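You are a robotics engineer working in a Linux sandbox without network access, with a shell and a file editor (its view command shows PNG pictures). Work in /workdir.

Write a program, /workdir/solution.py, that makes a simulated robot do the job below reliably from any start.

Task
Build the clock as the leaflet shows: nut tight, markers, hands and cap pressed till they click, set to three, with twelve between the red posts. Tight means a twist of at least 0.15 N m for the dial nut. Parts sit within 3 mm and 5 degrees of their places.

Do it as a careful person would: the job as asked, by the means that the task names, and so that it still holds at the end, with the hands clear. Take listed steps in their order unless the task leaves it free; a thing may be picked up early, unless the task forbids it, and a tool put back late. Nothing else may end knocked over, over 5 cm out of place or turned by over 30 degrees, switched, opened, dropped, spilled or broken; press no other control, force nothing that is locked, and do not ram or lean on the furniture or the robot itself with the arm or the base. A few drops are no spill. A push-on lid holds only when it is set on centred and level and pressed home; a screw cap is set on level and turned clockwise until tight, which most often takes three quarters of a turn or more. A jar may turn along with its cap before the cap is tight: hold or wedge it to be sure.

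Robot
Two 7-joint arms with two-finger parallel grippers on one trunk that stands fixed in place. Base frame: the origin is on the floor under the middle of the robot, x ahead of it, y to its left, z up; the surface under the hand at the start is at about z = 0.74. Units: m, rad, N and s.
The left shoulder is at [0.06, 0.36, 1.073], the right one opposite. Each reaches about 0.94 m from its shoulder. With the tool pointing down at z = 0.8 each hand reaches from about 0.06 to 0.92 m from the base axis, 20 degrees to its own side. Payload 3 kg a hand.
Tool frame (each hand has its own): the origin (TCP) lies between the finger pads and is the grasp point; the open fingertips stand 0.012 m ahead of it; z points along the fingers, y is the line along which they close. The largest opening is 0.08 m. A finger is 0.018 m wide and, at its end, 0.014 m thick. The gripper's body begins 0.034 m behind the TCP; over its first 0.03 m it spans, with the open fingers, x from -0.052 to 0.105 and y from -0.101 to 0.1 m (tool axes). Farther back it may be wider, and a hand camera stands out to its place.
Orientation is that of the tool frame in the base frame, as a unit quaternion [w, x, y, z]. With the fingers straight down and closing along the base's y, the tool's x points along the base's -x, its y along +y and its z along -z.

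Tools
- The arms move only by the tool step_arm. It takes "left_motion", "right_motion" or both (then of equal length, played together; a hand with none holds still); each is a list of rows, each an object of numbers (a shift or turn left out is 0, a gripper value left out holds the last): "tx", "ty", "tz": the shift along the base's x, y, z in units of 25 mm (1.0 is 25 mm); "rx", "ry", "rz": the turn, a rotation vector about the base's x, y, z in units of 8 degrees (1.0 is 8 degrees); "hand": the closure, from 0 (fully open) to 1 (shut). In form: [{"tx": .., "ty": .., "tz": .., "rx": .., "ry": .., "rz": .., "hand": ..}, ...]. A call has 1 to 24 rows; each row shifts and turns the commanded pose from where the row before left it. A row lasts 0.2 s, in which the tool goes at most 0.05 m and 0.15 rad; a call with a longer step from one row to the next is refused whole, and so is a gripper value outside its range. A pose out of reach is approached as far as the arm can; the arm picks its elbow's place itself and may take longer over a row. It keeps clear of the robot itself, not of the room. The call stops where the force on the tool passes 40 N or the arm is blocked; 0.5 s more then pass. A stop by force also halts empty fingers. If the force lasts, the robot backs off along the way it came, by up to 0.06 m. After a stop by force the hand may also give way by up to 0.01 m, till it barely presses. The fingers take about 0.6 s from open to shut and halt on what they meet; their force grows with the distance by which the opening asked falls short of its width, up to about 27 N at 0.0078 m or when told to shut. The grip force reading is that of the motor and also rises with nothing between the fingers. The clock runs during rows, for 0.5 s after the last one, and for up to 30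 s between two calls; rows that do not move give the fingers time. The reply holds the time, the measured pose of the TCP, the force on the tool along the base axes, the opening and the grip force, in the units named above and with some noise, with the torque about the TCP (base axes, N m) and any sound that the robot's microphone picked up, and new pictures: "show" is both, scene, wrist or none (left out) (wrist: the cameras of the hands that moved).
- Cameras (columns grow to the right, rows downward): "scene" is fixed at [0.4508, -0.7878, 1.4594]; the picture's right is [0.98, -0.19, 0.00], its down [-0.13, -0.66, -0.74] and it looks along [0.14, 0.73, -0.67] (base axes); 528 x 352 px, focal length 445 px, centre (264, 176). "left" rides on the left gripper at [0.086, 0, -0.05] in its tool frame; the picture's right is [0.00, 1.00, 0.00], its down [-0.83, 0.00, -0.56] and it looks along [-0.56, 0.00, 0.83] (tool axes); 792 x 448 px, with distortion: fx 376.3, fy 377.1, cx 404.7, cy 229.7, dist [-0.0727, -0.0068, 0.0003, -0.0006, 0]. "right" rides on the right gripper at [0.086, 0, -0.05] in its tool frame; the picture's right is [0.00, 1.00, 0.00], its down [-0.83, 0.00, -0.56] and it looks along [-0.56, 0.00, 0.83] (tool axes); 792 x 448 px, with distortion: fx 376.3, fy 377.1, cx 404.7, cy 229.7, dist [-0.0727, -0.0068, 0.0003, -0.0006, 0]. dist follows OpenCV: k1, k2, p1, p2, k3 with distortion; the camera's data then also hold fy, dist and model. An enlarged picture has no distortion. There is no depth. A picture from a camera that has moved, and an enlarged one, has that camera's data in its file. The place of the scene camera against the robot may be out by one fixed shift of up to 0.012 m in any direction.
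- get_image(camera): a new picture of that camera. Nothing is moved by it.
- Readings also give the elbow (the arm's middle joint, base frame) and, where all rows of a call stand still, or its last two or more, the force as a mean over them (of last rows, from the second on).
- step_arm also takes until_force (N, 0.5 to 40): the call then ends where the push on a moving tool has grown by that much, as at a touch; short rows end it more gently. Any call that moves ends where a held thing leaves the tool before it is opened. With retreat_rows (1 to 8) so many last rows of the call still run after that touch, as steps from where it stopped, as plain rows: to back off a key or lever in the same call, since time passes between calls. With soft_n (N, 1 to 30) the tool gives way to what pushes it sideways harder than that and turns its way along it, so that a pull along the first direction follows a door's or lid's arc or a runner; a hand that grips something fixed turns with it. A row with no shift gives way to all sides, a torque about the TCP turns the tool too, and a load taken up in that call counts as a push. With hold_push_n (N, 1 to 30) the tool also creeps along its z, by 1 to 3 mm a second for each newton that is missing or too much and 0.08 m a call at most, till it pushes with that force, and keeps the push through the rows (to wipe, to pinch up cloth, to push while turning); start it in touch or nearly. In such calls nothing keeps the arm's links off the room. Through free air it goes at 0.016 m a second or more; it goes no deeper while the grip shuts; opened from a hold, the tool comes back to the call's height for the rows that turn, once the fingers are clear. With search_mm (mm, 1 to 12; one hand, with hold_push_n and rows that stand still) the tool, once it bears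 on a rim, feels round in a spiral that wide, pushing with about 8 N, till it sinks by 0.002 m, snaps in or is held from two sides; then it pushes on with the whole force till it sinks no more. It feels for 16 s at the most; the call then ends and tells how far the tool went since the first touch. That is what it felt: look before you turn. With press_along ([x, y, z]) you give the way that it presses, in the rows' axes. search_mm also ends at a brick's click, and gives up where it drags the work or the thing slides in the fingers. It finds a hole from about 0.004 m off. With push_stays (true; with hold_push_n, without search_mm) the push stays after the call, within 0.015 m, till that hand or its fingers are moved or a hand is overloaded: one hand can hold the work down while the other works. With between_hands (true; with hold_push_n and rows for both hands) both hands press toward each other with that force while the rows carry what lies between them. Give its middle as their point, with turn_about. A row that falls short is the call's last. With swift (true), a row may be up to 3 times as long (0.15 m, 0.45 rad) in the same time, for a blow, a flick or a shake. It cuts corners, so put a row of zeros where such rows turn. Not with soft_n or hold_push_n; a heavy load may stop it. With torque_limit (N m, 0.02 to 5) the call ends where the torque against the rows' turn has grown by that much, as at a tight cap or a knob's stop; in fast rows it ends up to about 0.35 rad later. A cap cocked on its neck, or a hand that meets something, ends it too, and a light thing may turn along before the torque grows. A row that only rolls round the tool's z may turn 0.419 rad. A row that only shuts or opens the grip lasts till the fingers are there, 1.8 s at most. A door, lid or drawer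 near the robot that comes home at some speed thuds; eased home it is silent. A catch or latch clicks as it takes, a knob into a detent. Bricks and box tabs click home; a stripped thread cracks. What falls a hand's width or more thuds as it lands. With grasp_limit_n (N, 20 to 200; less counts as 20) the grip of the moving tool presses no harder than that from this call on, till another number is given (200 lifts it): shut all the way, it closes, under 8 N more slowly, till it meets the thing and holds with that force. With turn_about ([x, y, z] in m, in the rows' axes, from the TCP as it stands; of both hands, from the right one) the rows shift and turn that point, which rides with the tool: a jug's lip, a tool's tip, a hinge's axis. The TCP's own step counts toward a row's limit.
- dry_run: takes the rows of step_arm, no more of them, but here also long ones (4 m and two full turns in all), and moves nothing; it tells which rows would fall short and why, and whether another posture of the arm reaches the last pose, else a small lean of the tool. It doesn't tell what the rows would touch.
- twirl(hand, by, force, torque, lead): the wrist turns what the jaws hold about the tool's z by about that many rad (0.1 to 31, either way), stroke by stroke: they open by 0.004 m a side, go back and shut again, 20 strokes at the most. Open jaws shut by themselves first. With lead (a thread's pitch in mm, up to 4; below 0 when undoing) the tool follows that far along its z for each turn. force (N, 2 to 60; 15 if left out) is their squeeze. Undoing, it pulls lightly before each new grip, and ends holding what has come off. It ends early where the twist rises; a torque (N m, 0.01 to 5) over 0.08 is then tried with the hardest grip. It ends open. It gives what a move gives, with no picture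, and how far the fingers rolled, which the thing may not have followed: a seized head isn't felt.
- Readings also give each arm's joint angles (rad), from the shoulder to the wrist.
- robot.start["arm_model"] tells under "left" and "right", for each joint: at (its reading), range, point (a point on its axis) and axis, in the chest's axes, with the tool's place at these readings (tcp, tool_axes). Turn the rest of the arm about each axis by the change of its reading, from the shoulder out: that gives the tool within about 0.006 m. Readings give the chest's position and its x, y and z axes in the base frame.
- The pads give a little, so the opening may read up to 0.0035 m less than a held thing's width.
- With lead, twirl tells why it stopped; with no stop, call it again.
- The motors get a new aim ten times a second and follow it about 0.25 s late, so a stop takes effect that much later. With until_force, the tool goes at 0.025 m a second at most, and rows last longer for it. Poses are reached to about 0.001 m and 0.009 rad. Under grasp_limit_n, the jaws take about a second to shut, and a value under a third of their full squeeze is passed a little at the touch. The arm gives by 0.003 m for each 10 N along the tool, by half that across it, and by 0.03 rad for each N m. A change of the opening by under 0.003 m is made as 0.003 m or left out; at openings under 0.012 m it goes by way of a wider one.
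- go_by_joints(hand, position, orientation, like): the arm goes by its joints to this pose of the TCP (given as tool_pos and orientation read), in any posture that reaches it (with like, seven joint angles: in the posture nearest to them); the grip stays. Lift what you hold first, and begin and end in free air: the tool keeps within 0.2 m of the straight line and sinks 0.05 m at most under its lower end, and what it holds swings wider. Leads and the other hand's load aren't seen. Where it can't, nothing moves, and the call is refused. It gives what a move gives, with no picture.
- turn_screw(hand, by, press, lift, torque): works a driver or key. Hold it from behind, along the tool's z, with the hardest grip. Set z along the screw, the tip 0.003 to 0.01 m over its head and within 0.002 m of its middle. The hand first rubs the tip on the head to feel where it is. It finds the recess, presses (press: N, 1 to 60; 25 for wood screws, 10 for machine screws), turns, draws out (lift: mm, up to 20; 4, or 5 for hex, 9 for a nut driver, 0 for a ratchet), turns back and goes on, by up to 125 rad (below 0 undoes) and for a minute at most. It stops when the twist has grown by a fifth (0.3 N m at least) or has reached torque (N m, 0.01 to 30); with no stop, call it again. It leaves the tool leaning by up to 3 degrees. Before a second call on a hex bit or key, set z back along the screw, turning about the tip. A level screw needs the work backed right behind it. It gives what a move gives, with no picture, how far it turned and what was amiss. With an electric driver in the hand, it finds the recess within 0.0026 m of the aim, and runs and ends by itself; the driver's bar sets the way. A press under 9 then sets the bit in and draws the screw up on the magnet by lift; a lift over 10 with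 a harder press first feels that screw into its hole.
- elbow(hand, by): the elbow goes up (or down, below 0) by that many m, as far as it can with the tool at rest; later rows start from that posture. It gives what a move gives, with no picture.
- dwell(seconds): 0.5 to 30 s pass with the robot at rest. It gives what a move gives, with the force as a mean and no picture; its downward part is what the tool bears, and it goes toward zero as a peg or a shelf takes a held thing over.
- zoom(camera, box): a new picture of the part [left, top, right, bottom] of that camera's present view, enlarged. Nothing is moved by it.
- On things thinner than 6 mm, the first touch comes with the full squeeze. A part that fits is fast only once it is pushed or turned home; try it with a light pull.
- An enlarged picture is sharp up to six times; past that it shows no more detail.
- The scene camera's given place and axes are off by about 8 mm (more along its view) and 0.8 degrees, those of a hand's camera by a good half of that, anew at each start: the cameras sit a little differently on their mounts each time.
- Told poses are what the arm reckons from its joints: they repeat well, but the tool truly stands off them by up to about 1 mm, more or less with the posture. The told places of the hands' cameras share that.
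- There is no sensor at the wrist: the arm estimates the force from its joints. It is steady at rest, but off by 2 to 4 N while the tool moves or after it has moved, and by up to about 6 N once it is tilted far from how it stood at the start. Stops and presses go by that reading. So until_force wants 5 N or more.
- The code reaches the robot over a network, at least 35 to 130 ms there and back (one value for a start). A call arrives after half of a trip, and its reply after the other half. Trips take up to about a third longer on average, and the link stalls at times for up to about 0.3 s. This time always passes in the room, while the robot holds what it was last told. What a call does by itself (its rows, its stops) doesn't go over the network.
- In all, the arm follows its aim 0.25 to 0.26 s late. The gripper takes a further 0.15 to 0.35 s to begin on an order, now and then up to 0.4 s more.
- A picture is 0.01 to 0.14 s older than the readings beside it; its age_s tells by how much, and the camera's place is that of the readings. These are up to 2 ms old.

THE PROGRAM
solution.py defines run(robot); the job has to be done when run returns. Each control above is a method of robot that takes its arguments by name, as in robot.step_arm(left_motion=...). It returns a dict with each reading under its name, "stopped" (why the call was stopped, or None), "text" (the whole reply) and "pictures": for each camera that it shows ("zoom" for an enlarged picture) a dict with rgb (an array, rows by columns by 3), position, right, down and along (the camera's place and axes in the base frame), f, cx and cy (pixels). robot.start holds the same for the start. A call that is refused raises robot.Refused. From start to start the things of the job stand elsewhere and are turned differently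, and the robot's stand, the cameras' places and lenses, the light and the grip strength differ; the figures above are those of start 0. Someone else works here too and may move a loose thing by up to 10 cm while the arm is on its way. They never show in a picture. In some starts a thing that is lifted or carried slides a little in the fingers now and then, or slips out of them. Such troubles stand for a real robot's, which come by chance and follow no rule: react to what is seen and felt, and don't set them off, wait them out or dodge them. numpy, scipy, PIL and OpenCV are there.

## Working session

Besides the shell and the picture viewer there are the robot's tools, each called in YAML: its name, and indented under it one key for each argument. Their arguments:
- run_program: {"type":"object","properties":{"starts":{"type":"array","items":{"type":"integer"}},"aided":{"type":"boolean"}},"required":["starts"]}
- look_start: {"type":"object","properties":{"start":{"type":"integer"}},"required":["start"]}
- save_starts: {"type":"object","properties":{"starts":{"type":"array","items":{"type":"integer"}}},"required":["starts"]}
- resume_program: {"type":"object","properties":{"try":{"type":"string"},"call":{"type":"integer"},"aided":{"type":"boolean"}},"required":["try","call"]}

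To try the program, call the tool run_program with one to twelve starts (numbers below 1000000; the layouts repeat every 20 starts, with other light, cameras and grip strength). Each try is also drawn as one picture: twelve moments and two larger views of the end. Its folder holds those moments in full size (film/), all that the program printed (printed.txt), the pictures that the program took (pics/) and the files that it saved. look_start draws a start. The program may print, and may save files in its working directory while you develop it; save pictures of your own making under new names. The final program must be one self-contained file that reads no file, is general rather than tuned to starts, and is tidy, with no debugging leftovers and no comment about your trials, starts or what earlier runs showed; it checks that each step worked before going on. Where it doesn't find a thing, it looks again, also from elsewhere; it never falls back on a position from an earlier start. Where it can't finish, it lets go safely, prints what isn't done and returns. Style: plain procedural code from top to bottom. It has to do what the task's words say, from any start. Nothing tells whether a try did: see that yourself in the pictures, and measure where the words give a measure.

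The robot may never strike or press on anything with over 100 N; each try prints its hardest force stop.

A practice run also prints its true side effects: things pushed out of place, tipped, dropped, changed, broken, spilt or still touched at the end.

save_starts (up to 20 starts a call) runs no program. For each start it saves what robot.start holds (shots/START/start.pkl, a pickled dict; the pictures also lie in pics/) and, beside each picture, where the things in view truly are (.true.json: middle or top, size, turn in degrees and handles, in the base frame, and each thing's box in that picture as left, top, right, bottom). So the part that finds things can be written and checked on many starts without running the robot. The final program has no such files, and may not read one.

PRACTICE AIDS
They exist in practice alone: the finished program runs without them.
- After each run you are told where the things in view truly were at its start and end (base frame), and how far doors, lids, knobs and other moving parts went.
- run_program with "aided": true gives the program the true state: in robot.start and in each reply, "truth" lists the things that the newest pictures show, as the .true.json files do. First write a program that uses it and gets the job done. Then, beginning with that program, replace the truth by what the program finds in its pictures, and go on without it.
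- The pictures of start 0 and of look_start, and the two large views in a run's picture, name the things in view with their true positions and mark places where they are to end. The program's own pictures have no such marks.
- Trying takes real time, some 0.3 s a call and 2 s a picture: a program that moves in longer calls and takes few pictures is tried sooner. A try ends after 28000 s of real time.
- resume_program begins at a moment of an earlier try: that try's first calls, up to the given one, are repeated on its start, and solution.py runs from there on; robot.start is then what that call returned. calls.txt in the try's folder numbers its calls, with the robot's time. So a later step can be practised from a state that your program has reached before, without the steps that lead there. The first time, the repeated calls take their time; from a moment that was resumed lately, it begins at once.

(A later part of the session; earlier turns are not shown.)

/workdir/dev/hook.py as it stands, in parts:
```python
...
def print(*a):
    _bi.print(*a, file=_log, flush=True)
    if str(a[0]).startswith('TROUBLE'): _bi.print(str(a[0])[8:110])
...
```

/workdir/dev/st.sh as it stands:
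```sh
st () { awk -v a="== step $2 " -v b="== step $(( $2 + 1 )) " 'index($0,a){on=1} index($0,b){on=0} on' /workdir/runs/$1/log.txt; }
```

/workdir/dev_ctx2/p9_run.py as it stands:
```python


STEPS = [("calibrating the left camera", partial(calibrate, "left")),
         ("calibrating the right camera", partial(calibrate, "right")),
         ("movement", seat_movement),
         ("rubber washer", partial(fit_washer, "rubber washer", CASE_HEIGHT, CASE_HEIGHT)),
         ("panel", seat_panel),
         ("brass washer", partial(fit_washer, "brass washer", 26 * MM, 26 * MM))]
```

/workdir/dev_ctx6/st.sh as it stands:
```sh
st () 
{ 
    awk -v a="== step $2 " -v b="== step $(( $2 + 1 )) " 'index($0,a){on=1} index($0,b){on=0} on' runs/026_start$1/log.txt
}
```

```bash
cd /workdir; cat dev/p6b_mount.py dev/p9_run.py
```

```text
# ---------------------------------------------------------------- keeping track of the clock, whose cradle is loose

def shaft_point(height):
    return place(W.movement, [0, 0, height])


def hole_point(hour):
    return place(W.panel, hole_places()[hour])


def seat_point(name):
    """Where the middle of a part's foot belongs."""
    return hole_point(W.hour) if PARTS[name].pin else shaft_point(SEATS[name])


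def hand_for(point, preferred="left"):
    if W.held is not None:
        return W.held.hand
    return preferred if spare_reach(preferred, pose_at(point + 14 * MM * UP)) > 15 * MM else other(preferred)


def follow_clock(pose, former):
    """Moves all that is known of the clock on the table as one of its parts was seen to have moved."""
    change = upright(np.r_[pose[:2, 3], 0], bearing(pose[:, 0])) @ inverse(upright(np.r_[former[:2, 3], 0], bearing(former[:, 0])))
    W.cradle, W.movement, W.panel = change @ W.cradle, change @ W.movement, change @ W.panel


def measure_dial(hand, point):
    """Measures the dial about a point, past what the hand may hold. Returns the picture."""
    view = close_view(hand, point, 85 * MM)
    if W.held is not None:
        hide_part(view, PARTS[W.held.name], view.tool @ W.held.pose, 3 * MM)
    pose = search([view], dial_outline, turned(W.panel, np.arange(-3, 4) * DEG), 8 * MM, 0.7 * MM)[0]
    pose, seen = fit([view], dial_outline, pose, doubts(2 * MM, MM, DEG))
    print("   dial", (pose - W.panel)[:3, 3] * 1000, round(seen, 2))
    if seen < 0.5:
        raise Trouble("the panel is not where it was")
    follow_clock(pose, W.panel)
    W.panel = pose
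    return view


def measure_shaft(views, outline):
    """Measures where the shaft stands. With the panel on, the dial has been measured first."""
    pose = search(views, outline, [W.movement], (1.6 if W.panel_seated else 5) * MM, 0.4 * MM)[0]
    pose, seen = fit(views, outline, pose, doubts(MM, 0.3 * MM), 0.6 * MM)
    print("   shaft", (pose - W.movement)[:3, 3] * 1000, round(seen, 2), round(likeness(views, outline, pose), 2))
    if seen > 0.45:
        follow_clock(pose, W.movement)
    elif not W.panel_seated:
        raise Trouble("the shaft is not where it was")


def part_at(hand, name, pointing=None):
    """Looks whether a part stands on its seat or a little above it. Returns the pose of its foot, or None."""
    part, highest = PARTS[name], (10 if name == "dial nut" else 5) * MM
    outline = partial(round_outline, without_blade(part))
    for yaw in (0, -60 * DEG):
        travel(hand, pose_at(seat_point(name) + 62 * MM * UP, yaw))
        if W.panel_seated:
            measure_dial(hand, seat_point(name))
        foot = seat_point(name)
        tip = place(upright(foot, pointing or 0.0), [part_size(part), 0, 0])
        view = close_view(hand, [foot, foot + 30 * MM * UP, tip], part.radius + 10 * MM)
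        if SEATS.get(name, 1) < SEATS["hour hand"]:
            measure_shaft([view], partial(shaft_outline, above=SEATS[name] + part.height + highest - 3 * MM))
        foot = seat_point(name)
        poses = [upright(foot + (part.height + up) * UP, pointing or 0.0) for up in np.arange(-1.5 * MM, highest, 0.4 * MM)]
        pose = search([view], outline, poses, 1.2 * MM, 0.4 * MM, [heading(yaw + np.pi / 2), np.zeros(3)])[0]
        pose, blade_score = aim_blade([view], part, pose) if len(part.blade) else (pose, 1.0)
        pose, seen = fit([view], partial(round_outline, part), pose, part_doubts(part, 0.3 * MM, MM), 0.7 * MM)
        print("   sits", (pose[:3, 3] - foot - part.height * UP) * 1000, round(wrap(bearing(pose[:, 0]) - (pointing or 0)) / DEG, 1), round(seen, 2), round(likeness([view], outline, pose), 2), round(blade_score, 2))
        if seen > 0.45 and blade_score > 0.55 and tint_fits(view, name, pose):
            return pose @ frame(-part.height * UP)
    return None


def already_there(hand, name, pointing=None):
    """Whether an earlier attempt has left the part in its place."""
    there = W.attempt > 0 and W.held is None and part_at(hand, name, pointing) is not None
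    W.lost = None if there else W.lost
    return there


# ---------------------------------------------------------------- putting parts on the shaft

def blade_yaw(pointing):
    """The tool's yaw over the clock at which the held hand points this way."""
    hand = W.held.hand
    yaw = pointing - bearing((TOOL_DOWN @ W.held.pose[:3, :3])[:, 0])
    choices = [wrap(yaw) + turns * 2 * np.pi for turns in (-1, 0, 1)]
    return max(choices, key=lambda choice: spare_roll(hand, pose_at(W.movement[:3, 3], choice)))


def over_shaft(pointing=None):
    """Brings the held part just over the shaft's tip, measuring both. Returns the tool pose that has it on its seat."""
    hand, name, views = W.held.hand, W.held.name, []
    part, yaw = PARTS[name], 0.0 if pointing is None else blade_yaw(pointing)
    aside = max((yaw - 50 * DEG, yaw + 50 * DEG), key=lambda look: spare_roll(hand, pose_at(W.movement[:3, 3], look)))
    for look in (aside, yaw):
        beside = 13 * MM * bool(len(part.blade)) * heading(look + np.pi / 2)
        (move if views else travel)(hand, tool_with(shaft_point(SHAFT[-1][1]) + 12 * MM * UP + beside, look))
        if W.panel_seated and not views:
            measure_dial(hand, W.panel[:3, 3])
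        tip = place(tool_now(hand) @ W.held.pose, [part_size(part), 0, -part.height])
        views.append(close_view(hand, [shaft_point(SEATS[name] - 8 * MM), held_point(), tip], part.radius + 7 * MM))
        measure_held(views[-1])
    measure_shaft(views, partial(stack_outline, name))
    yaw = 0.0 if pointing is None else blade_yaw(pointing)
    move(hand, tool_with(shaft_point(SHAFT[-1][1] + 2.5 * MM), yaw), 0.05)
    return tool_with(seat_point(name), yaw)


def slide_on(hand, goal, slack, caught=0.0):
    """Lowers the held part to within some slack of its seat, feeling for the opening if it bears on a rim.
    Otherwise it is lifted off again, unless it is low enough to have been caught."""
    def within(height):
        print("   down", (pose_now(hand) - goal)[:3] * 1000)
        return W.clicks or pose_now(hand)[2] < goal[2] + height

    touch_down(hand, goal[2] - 2.5 * MM, step=1.5 * MM)
    if within(slack):
        return
    push(hand, 8, search_mm=2.5)
    if not within(slack):
        touch_down(hand, goal[2] - 2.5 * MM, step=1.5 * MM)
    if within(max(slack, caught)):
        return
    rise(hand)
    W.held.spoiled = W.attempt % 2 == 1
    raise Trouble(f"the {W.held.name} does not go on")


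def press_with_fingers(hand, name, force):
    """Presses on a part's top with the fingertips, which stand to both sides of the shaft if it goes through."""
    part = PARTS[name]
    pose = pose_at(seat_point(name) + (part.height + FINGERTIP) * UP)
    set_jaws(hand, 6 * MM if len(part.blade) else 3 * part.bore)
    travel(hand, raised(pose, 8 * MM))
    touch_down(hand, pose[2] - 3 * MM)
    push(hand, force)
    print("   top press", (pose_now(hand) - pose)[:3] * 1000, W.clicks)
    lift(hand, 30 * MM)


def fit_washer(name):
    hand = hand_for(shaft_point(SHAFT[-1][1]))
    if not already_there(hand, name):
        fetch(name, hand)
        slide_on(hand, over_shaft(), 4 * MM)
        let_go()
    for _ in range(2):
        pose = part_at(hand, name)
        if pose is not None and pose[2, 3] < seat_point(name)[2] + 2.5 * MM:
            return
        press_with_fingers(hand, name, 6)
    W.lost = seat_point(name)
    raise Trouble(f"the {name} does not lie flat in its place")


def nut_is_tight(hand):
    """Whether a short further turn meets a twist well over the one asked for."""
    width = 2 * PARTS["dial nut"].radius
    if spare_roll(hand, W.aim[hand] - np.r_[0, 0, 0, 30 * DEG, 0, 0]) < 0:
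        move(hand, W.aim[hand] + np.r_[0, 0, 0, 45 * DEG, 0, 0])
    gripped, start = grip(hand, width), W.aim[hand].copy()
    stopped = play({hand: [start - np.r_[0, 0, 0, angle, 0, 0] for angle in np.arange(3, 16, 3) * DEG]}, torque_limit=NUT_TWIST)
    print("   twist", round((pose_now(hand) - start)[3] / DEG, 1), bool(stopped))
    return gripped and stopped is not None and "torque" in stopped


def twirl(hand, angle, lead):
    """Turns the nut clockwise stroke by stroke. Returns whether the twist has risen."""
    stopped = note(W.robot.twirl(hand=hand, by=angle, force=15, torque=NUT_TWIST, lead=lead / MM))["stopped"]
    follow_wrist(hand)
    return "twist" in (stopped or "")


def tighten_nut():
    """Starts the nut on its thread and runs it down, taking it afresh where it stands after every few turns."""
    hand, name = hand_for(shaft_point(SHAFT[-1][1])), "dial nut"
    part, tight = PARTS[name], False
    if not already_there(hand, name):
        fetch(name, hand)
        slide_on(hand, over_shaft(), 8.2 * MM, 13 * MM)
        W.held = None
        twirl(hand, 12, NUT_PITCH)
        lift(hand, 30 * MM)
    for _ in range(7):
        pose = part_at(hand, name)
        if pose is None:
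            W.lost = seat_point(name)
            raise Trouble("the dial nut is not on the bush")
        left = max(pose[2, 3] - seat_point(name)[2], 0.0)
        if tight and left < 2.5 * MM:
            return
        set_jaws(hand, 2 * part.radius + 10 * MM)
        move(hand, grip_pose(part, upright(seat_point(name) + (part.height + left / 2) * UP), W.aim[hand][3]), 0.05)
        tight = twirl(hand, 31, NUT_PITCH / 2) and nut_is_tight(hand)
        set_jaws(hand, 2 * part.radius + 10 * MM)
        lift(hand, 30 * MM)
    raise Trouble("the dial nut does not come tight")


def pointing_to(hour):
    return bearing(W.cradle[:, 0]) - hour * np.pi / 6


def turn_hand(hand, name, foot, angle):
    """Turns a hand by its hub while it is still loose on the shaft; once it has clicked it is fast."""
    part = PARTS[name]
    yaws = yaw_choices(hand, foot[:3, 3], bearing(foot[:, 0]) + np.array([0, np.pi]))
    yaw = max(yaws, key=lambda yaw: min(spare_roll(hand, pose_at(foot[:3, 3], yaw + by)) for by in (0, angle)))
    goal = grip_pose(part, frame((part.height + MM) * UP) @ foot, yaw)
    set_jaws(hand, 2 * part.radius + 8 * MM)
    travel(hand, raised(goal, 30 * MM))
    touch_down(hand, goal[2], step=3 * MM)
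    set_jaws(hand, 0)
    play(lines({hand: W.aim[hand] + np.r_[0, 0, 0, angle, 0, 0]}, 0.03), torque_limit=0.25)
    set_jaws(hand, 2 * part.radius + 8 * MM)
    lift(hand, 30 * MM)


def click_home(hand, name, pointing=None):
    """Presses the held part home, and then with the fingertips if no click was heard."""
    if W.held is not None:
        push(hand, 20)
        print("   pushed", W.clicks)
        let_go()
    for force in (28, 30, 34):
        if W.clicks:
            return
        foot = part_at(hand, name, pointing)
        if foot is None:
            W.lost = seat_point(name)
            raise Trouble(f"the {name} is not in its place")
        error = 0.0 if pointing is None else wrap(pointing - bearing(foot[:, 0]))
        if abs(error) > (3 + W.attempt) * DEG:
            turn_hand(hand, name, foot, error)
        else:
            press_with_fingers(hand, name, force)
    if not W.clicks:
        raise Trouble(f"the {name} does not click")


def fit_hand(name, preferred):
    hand, pointing = hand_for(shaft_point(SHAFT[-1][1]), preferred), pointing_to(HOURS[name])
    if not already_there(hand, name, pointing):
        fetch(name, hand, pointing)
        slide_on(hand, over_shaft(pointing), 3 * MM)
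    click_home(hand, name, pointing_to(HOURS[name]))


def fit_cap():
    hand, name = hand_for(shaft_point(SHAFT[-1][1])), "cap"
    if not already_there(hand, name):
        fetch(name, hand)
        slide_on(hand, over_shaft(), 2.2 * MM)
    click_home(hand, name)


# ---------------------------------------------------------------- the markers

def over_hole(hour):
    """Brings the held marker just over its hole, measuring both. Returns the tool pose that has it on its seat."""
    hand, part = W.held.hand, PARTS[W.held.name]
    travel(hand, tool_with(hole_point(hour) + 60 * MM * UP, 0.0))
    measure_dial(hand, hole_point(hour))
    move(hand, tool_with(hole_point(hour) + (part.pin + 10 * MM) * UP, 0.0))
    view = close_view(hand, [hole_point(hour), held_point()], 14 * MM)
    measure_held(view)
    outline = partial(hole_outline, hole_kind(hour))
    hole = search([view], outline, [upright(hole_point(hour))], 2 * MM, 0.3 * MM)[0]
    hole, seen = fit([view], outline, hole, doubts(MM, 0.3 * MM), 0.6 * MM)
    print("   hole", hour, (hole[:3, 3] - hole_point(hour)) * 1000, round(seen, 2))
    middle = (hole[:3, 3] + hole_point(hour)) / 2 if seen > 0.45 else hole_point(hour)
    move(hand, tool_with(middle + (part.pin + 2 * MM) * UP, 0.0), 0.03)
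    return tool_with(middle, 0.0)


def set_marker(name):
    """Sets a marker into one of the empty holes of its size, the farthest first: those may need the right hand."""
    if W.attempt == 0:
        empty = [hour for hour in range(12) if hole_kind(hour) == name and hour not in W.filled]
        W.hour = max(empty, key=lambda hour: apart(hole_point(hour), shoulder("left")))
    hand = hand_for(hole_point(W.hour))
    if not already_there(hand, name):
        fetch(name, hand)
        slide_on(hand, over_hole(W.hour), 3.5 * MM)
    click_home(hand, name)
    W.filled.add(W.hour)


# ---------------------------------------------------------------- the job

def regroup():
    """After a trouble: the hands up, keeping what they still hold, and a fresh look at where the clock stands."""
    rest()
    W.views.clear()
    for hand in HANDS:
        follow_wrist(hand)
        if W.aim[hand][2] < W.table + CARRY - 3 * MM and (W.held is None or W.held.hand != hand):
            set_jaws(hand, min(opening(hand) + 6 * MM, FULL_OPENING))
        rise(hand)
        if np.abs(W.aim[hand][4:]).max() > 30 * DEG:
            move(hand, pose_at(W.aim[hand][:3], W.aim[hand][3]))
    if W.cradle is not None:
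        measure_cradle(W.held.hand if W.held else hand_for(W.cradle[:3, 3] + 0.1 * UP))


def inspect_clock():
    """Checks from above that the markers and the cap are in their places and that the hands show three o'clock."""
    hand, amiss = hand_for(shaft_point(SHAFT[-1][1])), []
    travel(hand, viewpoint(hand, W.panel[:3, 3], 0.25, (0, 40, -40)[W.attempt % 3] * DEG, 15 * DEG))
    view = measure_dial(hand, W.panel[:3, 3])
    for name, foot in [(hole_kind(hour), hole_point(hour)) for hour in range(12)] + [("cap", seat_point("cap"))]:
        part = PARTS[name]
        score = search([view], partial(round_outline, part), [upright(foot + part.height * UP)], 2 * MM, 0.5 * MM)[1]
        print("   final", name, round(score, 2))
        amiss += [f"a {name} is not in its place"] * int(score < 0.35)
    for name, hour in HOURS.items():
        part = PARTS[name]
        pose = aim_blade([view], part, upright(seat_point(name) + part.height * UP, pointing_to(hour)), 45)[0]
        pose, seen = fit([view], partial(blade_outline, part), pose, doubts(MM, yaw=3 * DEG))
        error = wrap(bearing(pose[:, 0]) - pointing_to(hour))
        print(f"The {name} is {abs(error) / DEG:.1f} degrees off {hour}.", round(seen, 2))
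        amiss += [f"the {name} does not point to {hour}"] * int(seen < 0.4 or abs(error) > 5 * DEG)
    if amiss:
        raise Trouble(", ".join(amiss))


def persist(name, step):
    """Tries a step until it has worked. Returns whether it has."""
    W.clicks = 0
    for W.attempt in range(6):
        try:
            if W.attempt:
                regroup()
            step()
            return True
        except (Trouble, W.robot.Refused) as trouble:
            print(f"TROUBLE {name}: {trouble}")
    return False


STEPS = [("calibrating the right camera", partial(calibrate, "right")),
         ("calibrating the left camera", partial(calibrate, "left")),
         ("movement", seat_movement),
         ("rubber washer", partial(fit_washer, "rubber washer")),
         ("panel", seat_panel),
         ("brass washer", partial(fit_washer, "brass washer")),
         ("dial nut", tighten_nut),
         *[(f"large marker {count + 1}", partial(set_marker, "large marker")) for count in range(4)],
         *[(f"small marker {count + 1}", partial(set_marker, "small marker")) for count in range(8)],
         ("hour hand", partial(fit_hand, "hour hand", "right")),
         ("minute hand", partial(fit_hand, "minute hand", "left")),
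         ("cap", fit_cap),
         ("last look at the clock", inspect_clock)]


def stand_back():
    """Sets down what a hand may still hold, and takes both hands away from the clock."""
    def free_hand():
        if W.held is not None and W.held.name == "movement":
            touch_down(W.held.hand, W.table + FINGERTIP + CASE_HEIGHT, step=4 * MM)
            let_go()
        elif W.held is not None:
            set_down()

    for action in (free_hand, free_hand, partial(park, "left"), partial(park, "right")):
        try:
            action()
        except (Trouble, W.robot.Refused) as trouble:
            print(f"While standing back: {trouble}")


def run(robot):
    begin(robot)
    undone = [name for name, _ in dropwhile(lambda step: persist(*step), STEPS)]
    stand_back()
    print("Not done: " + ", ".join(undone) if undone else "The clock is built and set to three.")
```

```bash
cd /workdir; . dev/st.sh; st 029_start39 2 | cut -c1-230 | head -60; echo; st 029_start50 2 | cut -c1-230 | head -70
```

```text
== step 2 movement call 58 real 48 elbow y 0.39
  #59 t73 step_arm 9  l [ 499.   349.8 1199.2] F[-1.  1. -0.] w80.1 
  #60 t77 go_by_joints 0 [-0.01 -0.38  0.02  2.14  0.01  1.38  0.01] l [ 500.   350.4 1200.2] F[-2. -1.  1.] w80.1 
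  #61 t80 step_arm 10  r [ 476.2 -109.7  949.1] F[ 0. -1. -0.] w80.1 
  #62 t82 step_arm 1  r [ 476.1 -108.5  960.4] F[-0. -0. -1.] w80.1 
  #63 t83 go_by_joints 0 [0.41 0.09 0.09 2.23 0.14 1.06 0.42] r [ 476.4 -109.2  959.9] F[ 0. -1. -1.] w80.1 
  #64 t84 step_arm 1  r [ 476.3 -109.2  949.3] F[ 0. -0. -2.] w80.1 
   cradle [ 490.11 -109.88  739.66] -0.3 0.96
  #67 t90 step_arm 8  r [ 336.2 -306.9  882.3] F[ 0. -0. -1.] w80.1 
  #68 t90 step_arm 2  r [ 336.5 -307.3  960.5] F[-1.  0. -0.] w80.1 
  #69 t92 go_by_joints 0 [ 0.11 -0.68  0.06  3.    0.14  0.87  0.85] r [ 336.5 -306.2  959.6] F[-1. -0. -1.] w80.1 
  #70 t94 step_arm 2  r [ 336.5 -306.8  882.2] F[-1. -1. -0.] w80.1 
  #73 t96 step_arm 2  r [ 336.3 -321.   882. ] F[ 0. -1. -1.] w80.1 
  #74 t97 step_arm 2  r [ 335.6 -320.7  960.3] F[ 0. -2. -1.] w80.1 
  #75 t99 go_by_joints 0 [ 0.13 -0.67  0.04  2.99 -0.03  0.9  -0.61] r [ 336.  -320.3  959.5] F[0. 0. 0.] w80.1 
  #76 t101 step_arm 2  r [ 335.7 -321.3  882.3] F[ 0. -2.  0.] w80.1 
   movement [ 343.8  -312.98  748.35] [-0.01 -0.05 85.57] 0.91
  #79 t104 step_arm 1{'hand': 0.675}  r [ 335.5 -321.5  882.1] F[ 1. -1.  0.] w26.0 
  #80 t105 step_arm 2  r [ 343.9 -312.5  827.9] F[ 2. -0.  0.] w26.0 
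  #83 t110 step_arm 16 {'until_force': 6.0} r [ 343.8 -312.5  811. ] F[ 1. -1. -1.] w26.0 
  #84 t111 step_arm 1{'hand': 1.0}  r [ 343.6 -312.7  810.6] F[ 1. -1.  0.] w1.7 
TROUBLE movement: the movement could not be gripped
  #86 t114 step_arm 1{'hand': 0.90375}  r [ 343.6 -312.7  810.6] F[ 1. -1. -0.] w7.5 
  #87 t115 step_arm 2  r [ 344.4 -313.3  880.1] F[-0. -1. -1.] w7.5 
  #88 t117 step_arm 6  r [ 359.5 -439.1 1050.3] F[ 1.  0. -1.] w7.5 
  #89 t118 step_arm 1  r [ 359.4 -439.1 1050.2] F[ 0. -0. -1.] w7.5 
  #90 t120 go_by_joints 0 [-0.45 -0.77  0.18  2.8   0.14  1.1  -0.38] r [ 360.4 -439.9 1050.4] F[ 1.  0. -0.] w7.5 
  #91 t121 step_arm 1  r [ 360.3 -440.  1050.4] F[ 1.  0. -0.] w7.5 
  #92 t124 step_arm 14  l [ 477.1 -104.1  946.8] F[-2. -0.  0.] w80.1 
  #93 t125 step_arm 1  l [ 477.  -103.7  960.6] F[-2.  1.  1.] w80.1 
  #94 t126 go_by_joints 0 [0.69 0.45 0.11 1.72 0.15 1.17 0.73] l [ 476.8 -103.9  959.9] F[ 0. -1.  0.] w80.1 
  #95 t127 step_arm 1  l [ 477.2 -104.1  946.4] F[-1.  0.  3.] w80.1 
   cradle [ 489.99 -109.92  740.14] -0.1 0.96
  #98 t132 step_arm 14  l [ 499.6  350.7 1199.5] F[ 0. -2.  1.] w80.1 
  #99 t134 step_arm 6  r [ 509.3 -300.5 1080.7] F[-0.  0. -1.] w7.5 
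  #100 t136 step_arm 1  r [ 510.1 -299.7 1079.7] F[ 0. -0. -1.] w7.5 
  #101 t137 go_by_joints 0 [-0.08 -0.05  0.19  2.06  0.05  1.51  0.1 ] r [ 510.1 -299.7 1079.7] F[0. 0. 0.] w7.5 
  #102 t138 step_arm 1  r [ 510.1 -299.7 1079.8] F[ 0.  0. -0.] w7.5 
  #108 t142 step_arm 8  r [ 336.9 -305.8  881.9] F[0. 1. 0.] w7.5 
  #109 t144 step_arm 2  r [ 337.3 -305.8  960. ] F[ 0. -2.  0.] w7.5 
  #110 t145 go_by_joints 0 [ 0.18 -0.68 -0.03  3.    0.07  0.87  0.9 ] r [ 337.4 -306.2  959.9] F[ 1. -0.  0.] w7.5 
  #111 t147 step_arm 2  r [ 337.1 -305.7  882.1] F[ 0. -0.  1.] w7.5 
  #114 t149 step_arm 2  r [ 337.3 -320.1  882.1] F[ 0. -1. -0.] w7.5 
  #115 t150 step_arm 2  r [ 336.5 -319.6  960.2] F[ 0. -1. -1.] w7.5 
  #116 t152 go_by_joints 0 [ 0.13 -0.67  0.04  2.99 -0.03  0.9  -0.61] r [ 336.5 -319.9  959.8] F[-0. -0. -1.] w7.5 
  #117 t153 step_arm 2  r [ 336.2 -320.   882.1] F[ 0. -0.  0.] w7.5 
   movement [ 343.   -311.87  748.75] [ 0.03  0.05 85.01] 0.91
  #120 t157 step_arm 1{'hand': 0.675}  r [ 336.5 -319.8  882.1] F[ 0. -1.  1.] w26.4 
  #121 t158 step_arm 2  r [ 343.5 -311.2  828.6] F[ 1. -0. -0.] w26.4 
  #124 t163 step_arm 16 {'until_force': 6.0} r [ 343.5 -311.7  810.6] F[ 1. -1. -0.] w26.4 
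  #125 t164 step_arm 1{'hand': 1.0}  r [ 343.5 -311.7  810.5] F[ 1. -1. -0.] w1.7 
TROUBLE movement: the movement could not be gripped
  #127 t166 step_arm 1{'hand': 0.90375}  r [ 343.5 -311.7  810.5] F[ 1. -1. -0.] w7.5 
  #128 t168 step_arm 2  r [ 343.5 -312.2  880.2] F[ 1.  0. -0.] w7.5 
  #129 t170 step_arm 6  r [ 359.7 -439.2 1049.8] F[ 0. -1.  0.] w7.5 
  #130 t170 step_arm 1  r [ 359.8 -439.4 1049.8] F[ 0. -1. -0.] w7.5 
  #131 t173 go_by_joints 0 [-0.45 -0.77  0.18  2.8   0.14  1.1  -0.38] r [ 359.7 -439.7 1049.8] F[-0. -0.  0.] w7.5 
  #132 t173 step_arm 1  r [ 359.5 -439.7 1049.9] F[ 0. -0.  0.] w7.5 
  #133 t177 step_arm 13  l [ 477.7 -102.7  947.1] F[ 0. -1.  1.] w80.1 
   cradle [ 489.85 -109.99  740.08] -0.1 0.95

== step 2 movement call 58 real 48 elbow y 0.39
  #59 t72 step_arm 10  l [ 499.8  350.7 1200.9] F[ 1. -1. -1.] w80.1 
  #60 t76 go_by_joints 0 [ 0.01 -0.38  0.01  2.14  0.01  1.38  0.02] l [ 499.9  350.3 1200.4] F[ 1. -1. -0.] w80.1 
  #61 t79 step_arm 10  r [ 495.1 -117.4  948.7] F[ 0.  1. -2.] w80.1 
  #62 t81 step_arm 1  r [ 494.6 -116.   960. ] F[-1.  1. -3.] w80.1 
  #63 t82 go_by_joints 0 [0.41 0.12 0.06 2.19 0.13 1.07 0.4 ] r [ 494.7 -116.3  959.8] F[ 1.  0. -2.] w80.1 
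  #64 t83 step_arm 1  r [ 494.7 -116.2  948.7] F[ 1.  0. -0.] w80.1 
   cradle [ 511.73 -118.06  739.98] -178.5 0.95
  #67 t88 step_arm 8  r [ 319.1 -291.3  880.5] F[ 0. -1.  0.] w80.1 
  #68 t89 step_arm 2  r [ 319.7 -290.9  960.4] F[ 1. -0. -3.] w80.1 
  #69 t91 go_by_joints 0 [ 0.14 -0.74  0.1   3.03  0.18  0.91  0.89] r [ 320.  -291.4  960.8] F[-0.  1. -2.] w80.1 
  #70 t92 step_arm 2  r [ 319.5 -290.5  881.9] F[ 1. -2. -2.] w80.1 
  #73 t94 step_arm 2  r [ 317.4 -311.1  880.4] F[ 0.  1. -1.] w80.1 
  #74 t95 step_arm 2  r [ 316.7 -310.3  959.7] F[-0. -1. -4.] w80.1 
  #75 t98 go_by_joints 0 [ 0.45 -0.78 -0.29  3.02 -0.3   0.97 -0.36] r [ 317.4 -310.2  960.3] F[ 1. -3. -1.] w80.1 
  #76 t99 step_arm 2  r [ 316.4 -310.9  880.7] F[-0. -0.  0.] w80.1 
   movement [ 329.68 -300.7   747.96] [-0.08 -0.06 39.98] 0.79
  #79 t103 step_arm 1{'hand': 0.675}  r [ 316.7 -310.8  881. ] F[ 0.  0. -1.] w26.4 
  #80 t104 step_arm 1  r [ 324.  -305.2  880.8] F[-2. -1. -1.] w26.4 right hand out of reach, approached as far as the arm can: row 1 (row 1: the arm would meet the robot's body; short by 0.007 m and 0.035 rad)
TROUBLE movement: the right hand fell short of its goal
  #82 t107 step_arm 6  r [ 359.7 -440.4 1049.8] F[ 0. -0. -2.] w26.4 
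  #83 t108 step_arm 1  r [ 359.8 -440.2 1050. ] F[ 0. -0. -2.] w26.4 
  #84 t110 go_by_joints 0 [-0.48 -0.77  0.21  2.8   0.17  1.11 -0.4 ] r [ 360.2 -439.9 1049.9] F[ 2. -1.  1.] w26.4 
  #85 t111 step_arm 1  r [ 360.2 -439.9 1050. ] F[ 1. -1.  1.] w26.4 
  #86 t114 step_arm 14  l [ 494.4 -120.7  950.9] F[-0. -1.  0.] w80.1 
  #87 t115 step_arm 1  l [ 494.2 -120.4  960.5] F[-0. -1. -1.] w80.1 
  #88 t116 go_by_joints 0 [0.71 0.52 0.09 1.6  0.15 1.21 0.73] l [ 494.6 -120.8  960.2] F[-1.  0.  1.] w80.1 
  #89 t117 step_arm 1  l [ 494.3 -121.3  950.9] F[-0.  0. -1.] w80.1 
   cradle [ 511.07 -118.47  740.71] -178.7 0.96
  #92 t122 step_arm 14  l [ 499.4  350.2 1199.5] F[1. 0. 0.] w80.1 
  #93 t124 step_arm 6  r [ 510.1 -300.1 1080.5] F[ 0. -2. -1.] w26.4 
  #94 t125 step_arm 1  r [ 510.3 -300.2 1080.1] F[ 0. -1. -1.] w26.4 
  #95 t126 go_by_joints 0 [ 0.1  -0.05  0.01  2.06  0.04  1.51  0.1 ] r [ 510.3 -300.5 1080. ] F[-1. -0. -2.] w26.4 
  #96 t127 step_arm 1  r [ 510.2 -300.4 1080. ] F[-1. -0. -2.] w26.4 
  #102 t132 step_arm 7  r [ 320.1 -291.2  881.1] F[ 1.  0. -1.] w26.4 
  #103 t133 step_arm 2  r [ 319.9 -291.1  960.3] F[-1. -1. -1.] w26.4 
  #104 t136 go_by_joints 0 [ 0.14 -0.74  0.1   3.03  0.18  0.91  0.89] r [ 319.6 -290.8  960.2] F[ 0. -3. -1.] w26.4 
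  #105 t137 step_arm 2  r [ 319.8 -290.4  881.4] F[-1. -0. -2.] w26.4 
  #108 t139 step_arm 2  r [ 317.3 -311.1  880.7] F[ 2.  0. -2.] w26.4 
  #109 t140 step_arm 2  r [ 317.4 -310.3  959.8] F[ 2. -1. -4.] w26.4 
  #110 t143 go_by_joints 0 [ 0.45 -0.78 -0.29  3.03 -0.3   0.97 -0.36] r [ 317.2 -310.3  960.2] F[ 0. -0. -0.] w26.4 
  #111 t144 step_arm 2  r [ 317.  -310.8  881.2] F[-1.  1. -1.] w26.4 
   movement [ 329.77 -300.89  748.19] [-0.05 -0.1  39.84] 0.8
  #114 t147 step_arm 1{'hand': 0.675}  r [ 317.  -311.   881.2] F[-1.  0. -1.] w26.4 
  #115 t148 step_arm 1  r [ 323.8 -305.   880.4] F[-3. -1. -2.] w26.4 right hand out of reach, approached as far as the arm can: row 1 (row 1: the arm would meet the robot's body; short by 0.007 m and 0.035 rad)
TROUBLE movement: the right hand fell short of its goal
  #117 t151 step_arm 6  r [ 360.7 -439.6 1049.7] F[-0.  0. -4.] w26.4 
  #118 t152 step_arm 1  r [ 361.  -439.6 1050. ] F[ 0.  0. -3.] w26.4 
  #119 t154 go_by_joints 0 [-0.48 -0.77  0.22  2.8   0.17  1.11 -0.4 ] r [ 360.6 -440.1 1049.8] F[ 2. -1.  1.] w26.4 
  #120 t155 step_arm 1  r [ 360.6 -440.1 1049.8] F[ 2. -1.  1.] w26.4 
  #121 t158 step_arm 14  l [ 492.7 -121.1  949.7] F[ 0. -1. -0.] w80.1 
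   cradle [ 511.33 -118.51  740.72] -178.8 0.94
  #124 t163 step_arm 14  l [ 499.1  350.8 1200. ] F[-1. -2. -0.] w80.1 
  #125 t165 step_arm 6  r [ 509.6 -299.5 1080.5] F[ 2. -3. -3.] w26.4 
  #126 t166 step_arm 1  r [ 510.7 -300.4 1079.8] F[ 2. -2. -3.] w26.4 
  #127 t167 go_by_joints 0 [ 0.1  -0.05  0.01  2.06  0.04  1.51  0.1 ] r [ 510.5 -300.1 1079.9] F[ 2. -1. -2.] w26.4 
  #128 t168 step_arm 1  r [ 510.5 -300.  1079.9] F[ 2. -0. -2.] w26.4 
  #134 t173 step_arm 7  r [ 319.6 -291.4  881.4] F[ 0. -2. -1.] w26.4 
  #135 t174 step_arm 2  r [ 319.7 -290.8  960.4] F[ 2.  0. -3.] w26.4 
  #136 t177 go_by_joints 0 [ 0.14 -0.74  0.1   3.03  0.18  0.91  0.89] r [ 319.8 -291.   960.4] F[0. 0. 1.] w26.4 
  #137 t178 step_arm 2  r [ 319.8 -290.9  881.3] F[ 0. -0. -1.] w26.4 
  #140 t180 step_arm 2  r [ 316.4 -310.5  880.7] F[ 0.  1. -2.] w26.4 
  #141 t181 step_arm 2  r [ 317.1 -310.1  959.7] F[ 2.  0. -4.] w26.4 
  #142 t184 go_by_joints 0 [ 0.45 -0.77 -0.29  3.02 -0.3   0.97 -0.36] r [ 317.5 -310.9  960.2] F[ 1. -1.  1.] w26.4 
  #143 t185 step_arm 2  r [ 316.1 -310.6  881.2] F[ 0. -1. -2.] w26.4 
   movement [ 329.54 -300.49  747.53] [-0.03  0.01 40.03] 0.91
  #146 t188 step_arm 1{'hand': 0.675}  r [ 316.5 -310.5  881.2] F[ 1. -1. -2.] w26.4 
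  #147 t189 step_arm 1  r [ 323.2 -305.6  880.9] F[-1. -3. -3.] w26.4 right hand out of reach, approached as far as the arm can: row 1 (row 1: the arm would meet the robot's body; short by 0.008 m and 0.052 rad)
TROUBLE movement: the right hand fell short of its goal
  #149 t192 step_arm 7  r [ 360.7 -439.9 1050.2] F[-1.  2. -5.] w26.4 
```

```bash
cd /workdir; ls runs/029_start39 | head -30; sed -n 78,88p runs/029_start39/calls.txt | cut -c1-400; sed -n 1,12p runs/030_start39/log.txt | cut -c1-900; grep -n "joints allow" -r runs/030_start39/log.txt | head -3 | cut -c1-400
```

```text
calls.txt
ck0.pkl
ck1.pkl
ck2.pkl
ck3.pkl
film
film.png
log.txt
pics
printed.txt
solution.py
v0008.jpg
v0008.pkl
v0012.jpg
v0012.pkl
v0016.jpg
v0016.pkl
v0019.jpg
v0019.pkl
v0023.jpg
v0023.pkl
v0029.jpg
v0029.pkl
v0037.jpg
v0037.pkl
v0041.jpg
v0041.pkl
v0045.jpg
v0045.pkl
v0048.jpg
78 101.9 s zoom
79 104.2 s step_arm
80 105.2 s step_arm
81 106.2 s dwell
82 106.3 s zoom
83 110.2 s step_arm
84 111.3 s step_arm
85 112.4 s dwell
86 113.9 s step_arm
87 115.1 s step_arm
88 116.9 s step_arm
== step 2 probe call 58 real 0 elbow y 0.00
.5]
left_mean force: [-0.95, 0.53, 2.52]
left_wrist_torque: [-0.04, -0.02, -0.04]
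left_grip_width: 0.0801
left_grasp_force: 0.0
left_joint angles: [0.314, -0.087, 0.171, 2.745, -0.283, 0.309, -2.393]
left_elbow: [0.1069, 0.3299, 1.3949]
right_tool_pos: [0.3599, -0.4397, 1.0499]
right_orientation: [0.0, -0.002, 1.0, -0.003]
right_contact_force: [0.6, 0.5, -0.6]
right_mean force: [0.7, 0.51, -0.63]
```

```bash
cd /workdir; . dev/st.sh; st 029_start47 3 | cut -c1-200 | head -70; echo; st 029_start50 2 | cut -c1-200 | tail -42
```

```text
== step 3 rubber washer call 111 real 91 elbow y 0.40
  #112 t150 step_arm 1{'hand': 0.5499999999999999}  l [ 499.8  349.4 1200.1] F[ 1. -1. -1.] w35.7 
  #113 t153 step_arm 10  r [ 358.9 -439.7 1050.6] F[-0.  1. -0.] w16.8 
  #114 t155 step_arm 10  l [607.9 213.4 879.8] F[-1. -2. -0.] w35.7 
   part rubber washer [607.71 213.31 760.13] 0.84 True
  #117 t158 step_arm 3  l [607.7 213.2 794.2] F[ 2. -1.  0.] w35.7 
   part rubber washer [607.69 213.49 760.03] 0.85 True
  #120 t160 step_arm 1  l [608.1 212.8 776.3] F[ 1. -1.  0.] w35.7 
  #121 t161 step_arm 3 {'until_force': 6.0} l [608.4 212.8 767.5] F[ 1. -0.  2.] w35.7 
  #122 t163 step_arm 1{'hand': 0.7124999999999999}  l [608.3 212.9 767.5] F[ 1. -0.  2.] w24.4 
   grip [0.14 0.01 7.9 ] 0 False
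  #123 t164 step_arm 3  l [607.9 212.8 777.6] F[ 0.  1. -1.] w24.4 
  #124 t165 step_arm 3  l [607.9 213.1 879.9] F[ 1.  1. -2.] w24.4 
  #125 t167 step_arm 9  l [ 570.7 -125.3  879.7] F[ 1.  0. -1.] w24.4 
  #126 t168 step_arm 2  l [ 570.6 -125.2  959.2] F[ 1. -0. -0.] w24.4 
  #127 t170 go_by_joints 0 [ 0.74  0.58  0.02  1.52 -0.02  1.03 -0.1 ] l [ 570.4 -125.2  959.4] F[-0. -1.  0.] w24.4 
  #128 t171 step_arm 2  l [ 570.1 -125.7  878.9] F[ 0.  1. -1.] w24.4 
  #129 t172 step_arm 1  l [ 569.7 -125.3  857.6] F[ 1. -1. -0.] w24.4 
   held -0.89 [-0.39  0.11  7.9 ] 0.0 0.6
   SLID? [ 0.08  0.19 -0.61] 0 0.62
   SLID? [-0.04  0.26 -0.64] 1 0.62
  #132 t175 step_arm 7  l [ 569.4 -125.4  857.6] F[ 0. -1. -0.] w24.4 
   held -0.84 [-0.36  0.27  7.9 ] 0.0 0.62
   shaft [ 0.86 -0.27 -0.08] 0.93 0.74
  #135 t177 step_arm 1  l [ 569.7 -125.5  848.3] F[ 1. -0. -0.] w24.4 
  #136 t182 step_arm 24 {'until_force': 6.0} l [ 570.3 -126.3  823.7] F[ 1. -1.  1.] w25.5 stopped in row 20 (left hand): the force on the tool changed by as much as was asked; the commanded pose now 
   down [-0.02 -0.87 21.61]
  #137 t185 step_arm 8 {'hold_push_n': 8, 'search_mm': 2.5} l [ 570.2 -125.8  817.5] F[0. 0. 2.] w25.5 the left tool went since the first touch: [-0.0003, 0.0006, -0.0054] stopped in row 8 (left hand)
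   down [-0.12 -0.37 15.41]
  #138 t186 step_arm 12 {'until_force': 6.0} l [ 570.3 -125.7  817.4] F[ 0. -0.  1.] w25.5 stopped in row 4 (left hand): the force on the tool changed by as much as was asked; the commanded pose now l
   down [-0.02 -0.27 15.31]
  #139 t187 step_arm 2  l [ 569.7 -125.3  879.3] F[ 2. -1. -2.] w25.5 
TROUBLE rubber washer: the rubber washer does not go on
  #141 t190 step_arm 3  l [ 549.2 -129.2  969.7] F[ 2.  1. -1.] w25.5 
   cradle [ 570.35 -124.65  739.7 ] 4.7 0.89
  #144 t192 step_arm 3  l [ 569.6 -124.7  879.8] F[ 1. -1.  1.] w25.5 
  #145 t194 go_by_joints 0 [ 0.75  0.69  0.02  1.56 -0.02  0.89 -0.1 ] l [ 570.4 -124.6  879.3] F[ 1. -1.  0.] w25.5 
  #146 t195 step_arm 1  l [ 570.2 -125.2  858.2] F[ 0. -0.  0.] w25.5 
   held 0.62 [ 0.51 -0.21  7.91] 0.0 0.27
   SLID? [0.03 0.47 0.36] 0 0.31
   SLID? [ 0.22  0.08 -1.81] 23 0.96
  #149 t199 step_arm 10  l [ 573.9 -125.   855.2] F[ 1.  0. -1.] w25.5 
   held 0.04 [1.17 0.09 6.24] 0.0 0.85
   shaft [ 0.14 -0.52 -0.12] 0.88 0.73
  #152 t202 step_arm 1  l [ 573.6 -125.7  845.2] F[0. 0. 1.] w25.5 
  #153 t207 step_arm 24 {'until_force': 6.0} l [ 574.4 -125.7  810. ] F[ 1. -1.  0.] w25.5 
  #154 t209 step_arm 9 {'until_force': 6.0} l [ 574.2 -125.9  804.9] F[ 2. -1.  1.] w25.5 stopped in row 6 (left hand): the force on the tool changed by as much as was asked; the commanded pose now li
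   down [ 0.2  -0.62  4.91]
  #155 t223 step_arm 8 {'hold_push_n': 8, 'search_mm': 2.5} l [ 563.5 -122.9  804.8] F[ 6. -2.  8.] w25.5 the left tool went since the first touch: [-0.0104, 0.0027, 0.0]
   down [-10.5    2.38   4.81]
  #156 t224 step_arm 5 {'until_force': 6.0} l [ 563.6 -122.8  804.9] F[ 3. -2.  1.] w25.5 stopped in row 3 (left hand): the force on the tool changed by as much as was asked; the commanded pose now li
   down [-10.4    2.48   4.91]
  #157 t225 step_arm 2  l [ 563.3 -123.   879.2] F[1. 0. 0.] w25.5 
TROUBLE rubber washer: the rubber washer does not go on
  #159 t227 step_arm 3  l [ 549.  -128.5  969.1] F[ 2. -0. -1.] w25.5 
   cradle [ 561.81 -123.2   739.63] 4.8 0.96
  #162 t231 step_arm 9  l [611.1 212.5 879. ] F[-0. -2. -1.] w25.5 
  #163 t232 step_arm 3  l [611.6 213.  879.2] F[2. 2. 2.] w25.5 
  #164 t234 step_arm 6  l [611.5 213.5 777.7] F[ 1.  0. -1.] w25.5 
  #165 t237 step_arm 12 {'until_force': 6.0} l [612.1 213.  765.3] F[2. 2. 0.] w25.5 stopped in row 11 (left hand): the force on the tool changed by as much as was asked; the commanded pose now lies o
   set down 23 [ 0.42 -0.39  0.36]
  #166 t238 step_arm 1{'hand': 0.55625}  l [612.1 212.9 765.3] F[2. 2. 0.] w35.7 
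  #167 t239 step_arm 2  l [611.7 213.4 794.8] F[ 2.  0. -2.] w35.7 
  #168 t240 step_arm 3  l [612.  213.4 879.5] F[2. 1. 0.] w35.7 
  #169 t242 step_arm 3  l [612.7 213.6 879.8] F[ 2. -1.  0.] w35.7 
  #170 t243 step_arm 1{'hand': 0.5499999999999999}  l [612.3 213.5 879.7] F[ 2. -1. -0.] w35.7 
  #171 t243 step_arm 1  l [607.9 213.1 879.3] F[ 3. -0. -1.] w35.7 
   part rubber washer [608.74 212.98 759.86] 0.85 True
  #174 t246 step_arm 3  l [608.1 212.7 794. ] F[ 1. -2.  1.] w35.7 
   part rubber washer [608.49 213.14 759.91] 0.85 True

  #214 t277 step_arm 1  r [ 360.1 -440.3 1050.1] F[ 0.  0. -2.] w26.4 
  #215 t279 go_by_joints 0 [-0.48 -0.77  0.22  2.8   0.17  1.11 -0.4 ] r [ 360.1 -440.  1050.1] F[-1. -0. -2.] w26.4 
  #216 t280 step_arm 1  r [ 360.1 -440.1 1050.1] F[-1. -1. -2.] w26.4 
  #217 t284 step_arm 14  l [ 494.7 -122.6  951.2] F[-1.  0. -1.] w80.1 
   cradle [ 511.2  -118.54  740.67] -178.7 0.97
  #220 t288 step_arm 14  l [ 499.7  350.8 1201.2] F[0. 1. 0.] w80.1 
  #221 t290 step_arm 6  r [ 510.  -299.9 1079.7] F[-2. -0. -2.] w26.4 
  #222 t291 step_arm 1  r [ 510.2 -300.5 1079.5] F[-2. -0. -2.] w26.4 
  #223 t293 go_by_joints 0 [ 0.11 -0.05  0.01  2.06  0.04  1.51  0.1 ] r [ 510.1 -300.3 1079.9] F[ 2. -0. -3.] w26.4 
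  #224 t293 step_arm 1  r [ 510.  -300.4 1080. ] F[ 2. -0. -3.] w26.4 
  #230 t299 step_arm 7  r [ 319.4 -291.3  880.7] F[ 0.  0. -2.] w26.4 
  #231 t300 step_arm 2  r [ 319.7 -291.3  960.2] F[ 1.  0. -3.] w26.4 
  #232 t302 go_by_joints 0 [ 0.14 -0.74  0.1   3.03  0.18  0.91  0.89] r [ 319.9 -291.1  959.7] F[ 2. -2. -2.] w26.4 
  #233 t304 step_arm 2  r [ 319.1 -290.7  881.2] F[-1. -0. -3.] w26.4 
  #236 t306 step_arm 2  r [ 317.1 -311.1  880.9] F[-1.  0. -2.] w26.4 
  #237 t307 step_arm 2  r [ 317.5 -310.5  959.9] F[ 1. -1. -2.] w26.4 
  #238 t309 go_by_joints 0 [ 0.01 -0.77  0.26  3.03  0.15  0.94 -0.69] r [ 317.  -310.8  959.7] F[ 1. -0. -0.] w26.4 
  #239 t311 step_arm 2  r [ 317.1 -310.1  881.1] F[-0.  0. -2.] w26.4 
   movement [ 328.96 -299.89  748.65] [-0.27 -0.21 40.12] 0.85
  #242 t314 step_arm 1{'hand': 0.675}  r [ 316.8 -310.   881.4] F[ 0.  1. -3.] w26.4 
  #243 t314 step_arm 1  r [ 328.8 -299.7  880.4] F[-1. -1. -1.] w26.4 
  #244 t316 step_arm 2  r [ 328.9 -299.8  960.7] F[-2. -1. -4.] w26.4 
  #245 t320 go_by_joints 0 [-0.11 -0.79  0.42  3.03  0.38  0.89  1.26] r [ 328.9 -300.   959.9] F[-1. -0. -1.] w26.4 
  #246 t321 step_arm 2  r [ 328.3 -299.1  879.9] F[-0. -3. -1.] w26.4 
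  #247 t322 step_arm 2  r [ 329.9 -299.5  828.1] F[ 0. -1.  1.] w26.4 
  #250 t327 step_arm 15 {'until_force': 6.0} r [ 328.9 -300.1  783.2] F[-2. -2.  1.] w26.4 
  #251 t328 step_arm 1{'hand': 1.0}  r [ 328.8 -300.1  783.3] F[-2. -2.  2.] w6.6 
  #252 t329 step_arm 4  r [ 328.9 -300.3  813.5] F[ 1. -1. -4.] w6.6 
  #253 t330 step_arm 2  r [ 328.6 -299.5  879.6] F[ 2. -1. -3.] w6.6 
   held movement [ 0.18 -0.49  0.01] [-0.24 -0.36 -0.18] 0.81
  #256 t333 step_arm 7  r [ 511.8 -119.9  880.7] F[-1. -0. -4.] w6.6 
  #257 t334 step_arm 2  r [ 511.4 -119.2  960.4] F[ 2.  0. -4.] w6.6 
  #258 t338 go_by_joints 0 [ 0.44  0.04  0.05  2.33 -0.01  0.76 -0.65] r [ 511.3 -118.7  960. ] F[-0. -2. -1.] w6.3 
  #259 t339 step_arm 2  r [ 512.  -118.5  880.9] F[ 0. -0. -5.] w6.6 
  #260 t340 step_arm 1  r [ 511.5 -118.8  849.4] F[ 0. -2. -2.] w6.6 
   cradle again [-0.17  1.09  0.  ] 0.49
TROUBLE movement: the cradle is not where it was
  #263 t344 step_arm 21 {'until_force': 6.0} r [ 511.7 -118.5  808. ] F[ 0. -2. -2.] w6.6 stopped in row 13 (right hand): the force on the tool changed by as much as was asked; the commanded pose now 
  #264 t345 step_arm 1{'hand': 0.7925}  r [ 511.7 -118.5  807.9] F[ 0. -2. -3.] w16.5 
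  #265 t346 step_arm 2  r [ 511.2 -119.3  837.7] F[-0. -0. -3.] w16.5 
  #266 t347 step_arm 2  r [ 511.1 -118.9  879.9] F[ 2.  0. -1.] w16.5 
  #267 t349 step_arm 10  r [ 360.4 -440.  1050.4] F[ 0. -1. -4.] w16.5 
```

```bash
cd /workdir; cat > solution.py <<'E'
def run(robot):
    def show(r): print('\n'.join(l for l in r['text'].split('\n') if not l.startswith(('left_','chest'))), r['stopped'], '\n')
    show(robot.start)
    print(robot.dry_run(right_motion=[{'tz':-0.1125}]*16)['text'][:600])
    show(robot.step_arm(right_motion=[{'tz':-0.1125}]*16, until_force=6))
    print(robot.start['arm_model']['right'] if 'arm_model' in robot.start else None)
E
```

```text
(no output)
```

resume_program:
  try: "029_start39"
  call: 82

```text
start 39: the program ran to its end; ended at 110 s after 2 calls; force stops 0; side effects: none; picture: runs/031_start39/film.png
truly, at the start (base frame, m): clock cradle middle [0.49, -0.11, 0.772], turned -90.0 degrees; clock movement middle [0.345, -0.303, 0.779], turned -4.0 degrees; rubber washer middle [0.533, 0.217, 0.758], turned -91.0 degrees; poured panel middle [0.534, -0.396, 0.792], turned -96.0 degrees; brass washer middle [0.532, 0.163, 0.757], turned -91.0 degrees; dial nut middle [0.532, 0.108, 0.753], turned -91.0 degrees; small marker middle [0.422, 0.218, 0.761], turned -91.0 degrees; small marker middle [0.422, 0.172, 0.761], turned -91.0 degrees; large marker middle [0.378, 0.173, 0.761], turned -91.0 degrees; small marker middle [0.421, 0.126, 0.761], turned -91.0 degrees; small marker middle [0.42, 0.08, 0.761], turned -91.0 degrees; large marker middle [0.377, 0.127, 0.761], turned -91.0 degrees; small marker middle [0.466, 0.218, 0.761], turned -91.0 degrees; small marker middle [0.466, 0.172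, 0.761], turned -91.0 degrees; large marker middle [0.376, 0.081, 0.761], turned -91.0 degrees; small marker middle [0.465, 0.126, 0.761], turned -91.0 degrees
truly, at the end (base frame, m): clock cradle middle [0.49, -0.11, 0.772], turned -90.0 degrees; clock movement middle [0.345, -0.303, 0.779], turned -4.0 degrees; rubber washer middle [0.533, 0.217, 0.758], turned -91.0 degrees; poured panel middle [0.534, -0.396, 0.792], turned -96.0 degrees; brass washer middle [0.532, 0.163, 0.757], turned -91.0 degrees; dial nut middle [0.532, 0.108, 0.753], turned -91.0 degrees; large marker middle [0.378, 0.219, 0.761], turned -91.0 degrees; small marker middle [0.422, 0.218, 0.761], turned -91.0 degrees; small marker middle [0.422, 0.172, 0.761], turned -91.0 degrees; large marker middle [0.378, 0.173, 0.761], turned -91.0 degrees; small marker middle [0.421, 0.126, 0.761], turned -91.0 degrees; small marker middle [0.42, 0.08, 0.761], turned -91.0 degrees; large marker middle [0.377, 0.127, 0.761], turned -91.0 degrees; small marker middle [0.466, 0.218, 0.761], turned -91.0 degrees; small marker middle [0.466, 0.172, 0.761], turned -91.0 degrees; large marker middle [0.376, 0.081, 0.761], turned -91.0 degrees
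1.64 times; it has an f, cx and cy of its own None 

every row is in reach
time: 110.1
right_tool_pos: [0.3436, -0.3128, 0.8109]
right_orientation: [0.001, -0.382, 0.924, 0.001]
right_contact_force: [1.2, -0.5, -0.5]
right_wrist_torque: [0.11, 0.23, 0.2]
right_grip_width: 0.026
right_grasp_force: 0.0
right_joint angles: [1.447, -0.063, -1.436, 3.033, -0.487, 0.131, -0.291]
right_elbow: [0.14, -0.3791, 1.3889]
right joints allow a turn about the tool's z of: [2.269, 0.0] None 

{'at': [0.37804, 0.0665, 0.08081, 1.9984, -0.00681, 1.07722, 0.46199], 'range': [[-2.86234, 2.86234], [-1.72788, 1.72788], [-2.86234, 2.86234], [0.10472, 3.03687], [-2.86234, 2.86234], [-0.57596, 3.12414], [-3.64774, 2.07694]], 'point': [[0.06, -0.36, 0.0], [0.06, -0.36, 0.0], [0.0795, -0.3523, 0.3153], [0.1533, -0.3158, 0.3098], [0.4913, -0.1483, 0.2005], [0.4913, -0.1483, 0.2005], [0.5701, -0.1091, 0.0935]], 'axis': [[0.0, 0.0, 1.0], [-0.3691, 0.9294, 0.0], [0.0617, 0.0245, 0.9978], [-0.4427, 0.8967, 0.0054], [0.7884, 0.3921, -0.474], [-0.4456, 0.8953, -0.0006], [0.0001, -0.0006, -1.0]], 'slides': [False, False, False, False, False, False, False], 'tcp': [0.5701, -0.1092, -0.0065], 'tool_axes': [[-1.0, 0.0001, -0.0001], [0.0001, 1.0, -0.0006], [0.0001, -0.0006, -1.0]]}
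```

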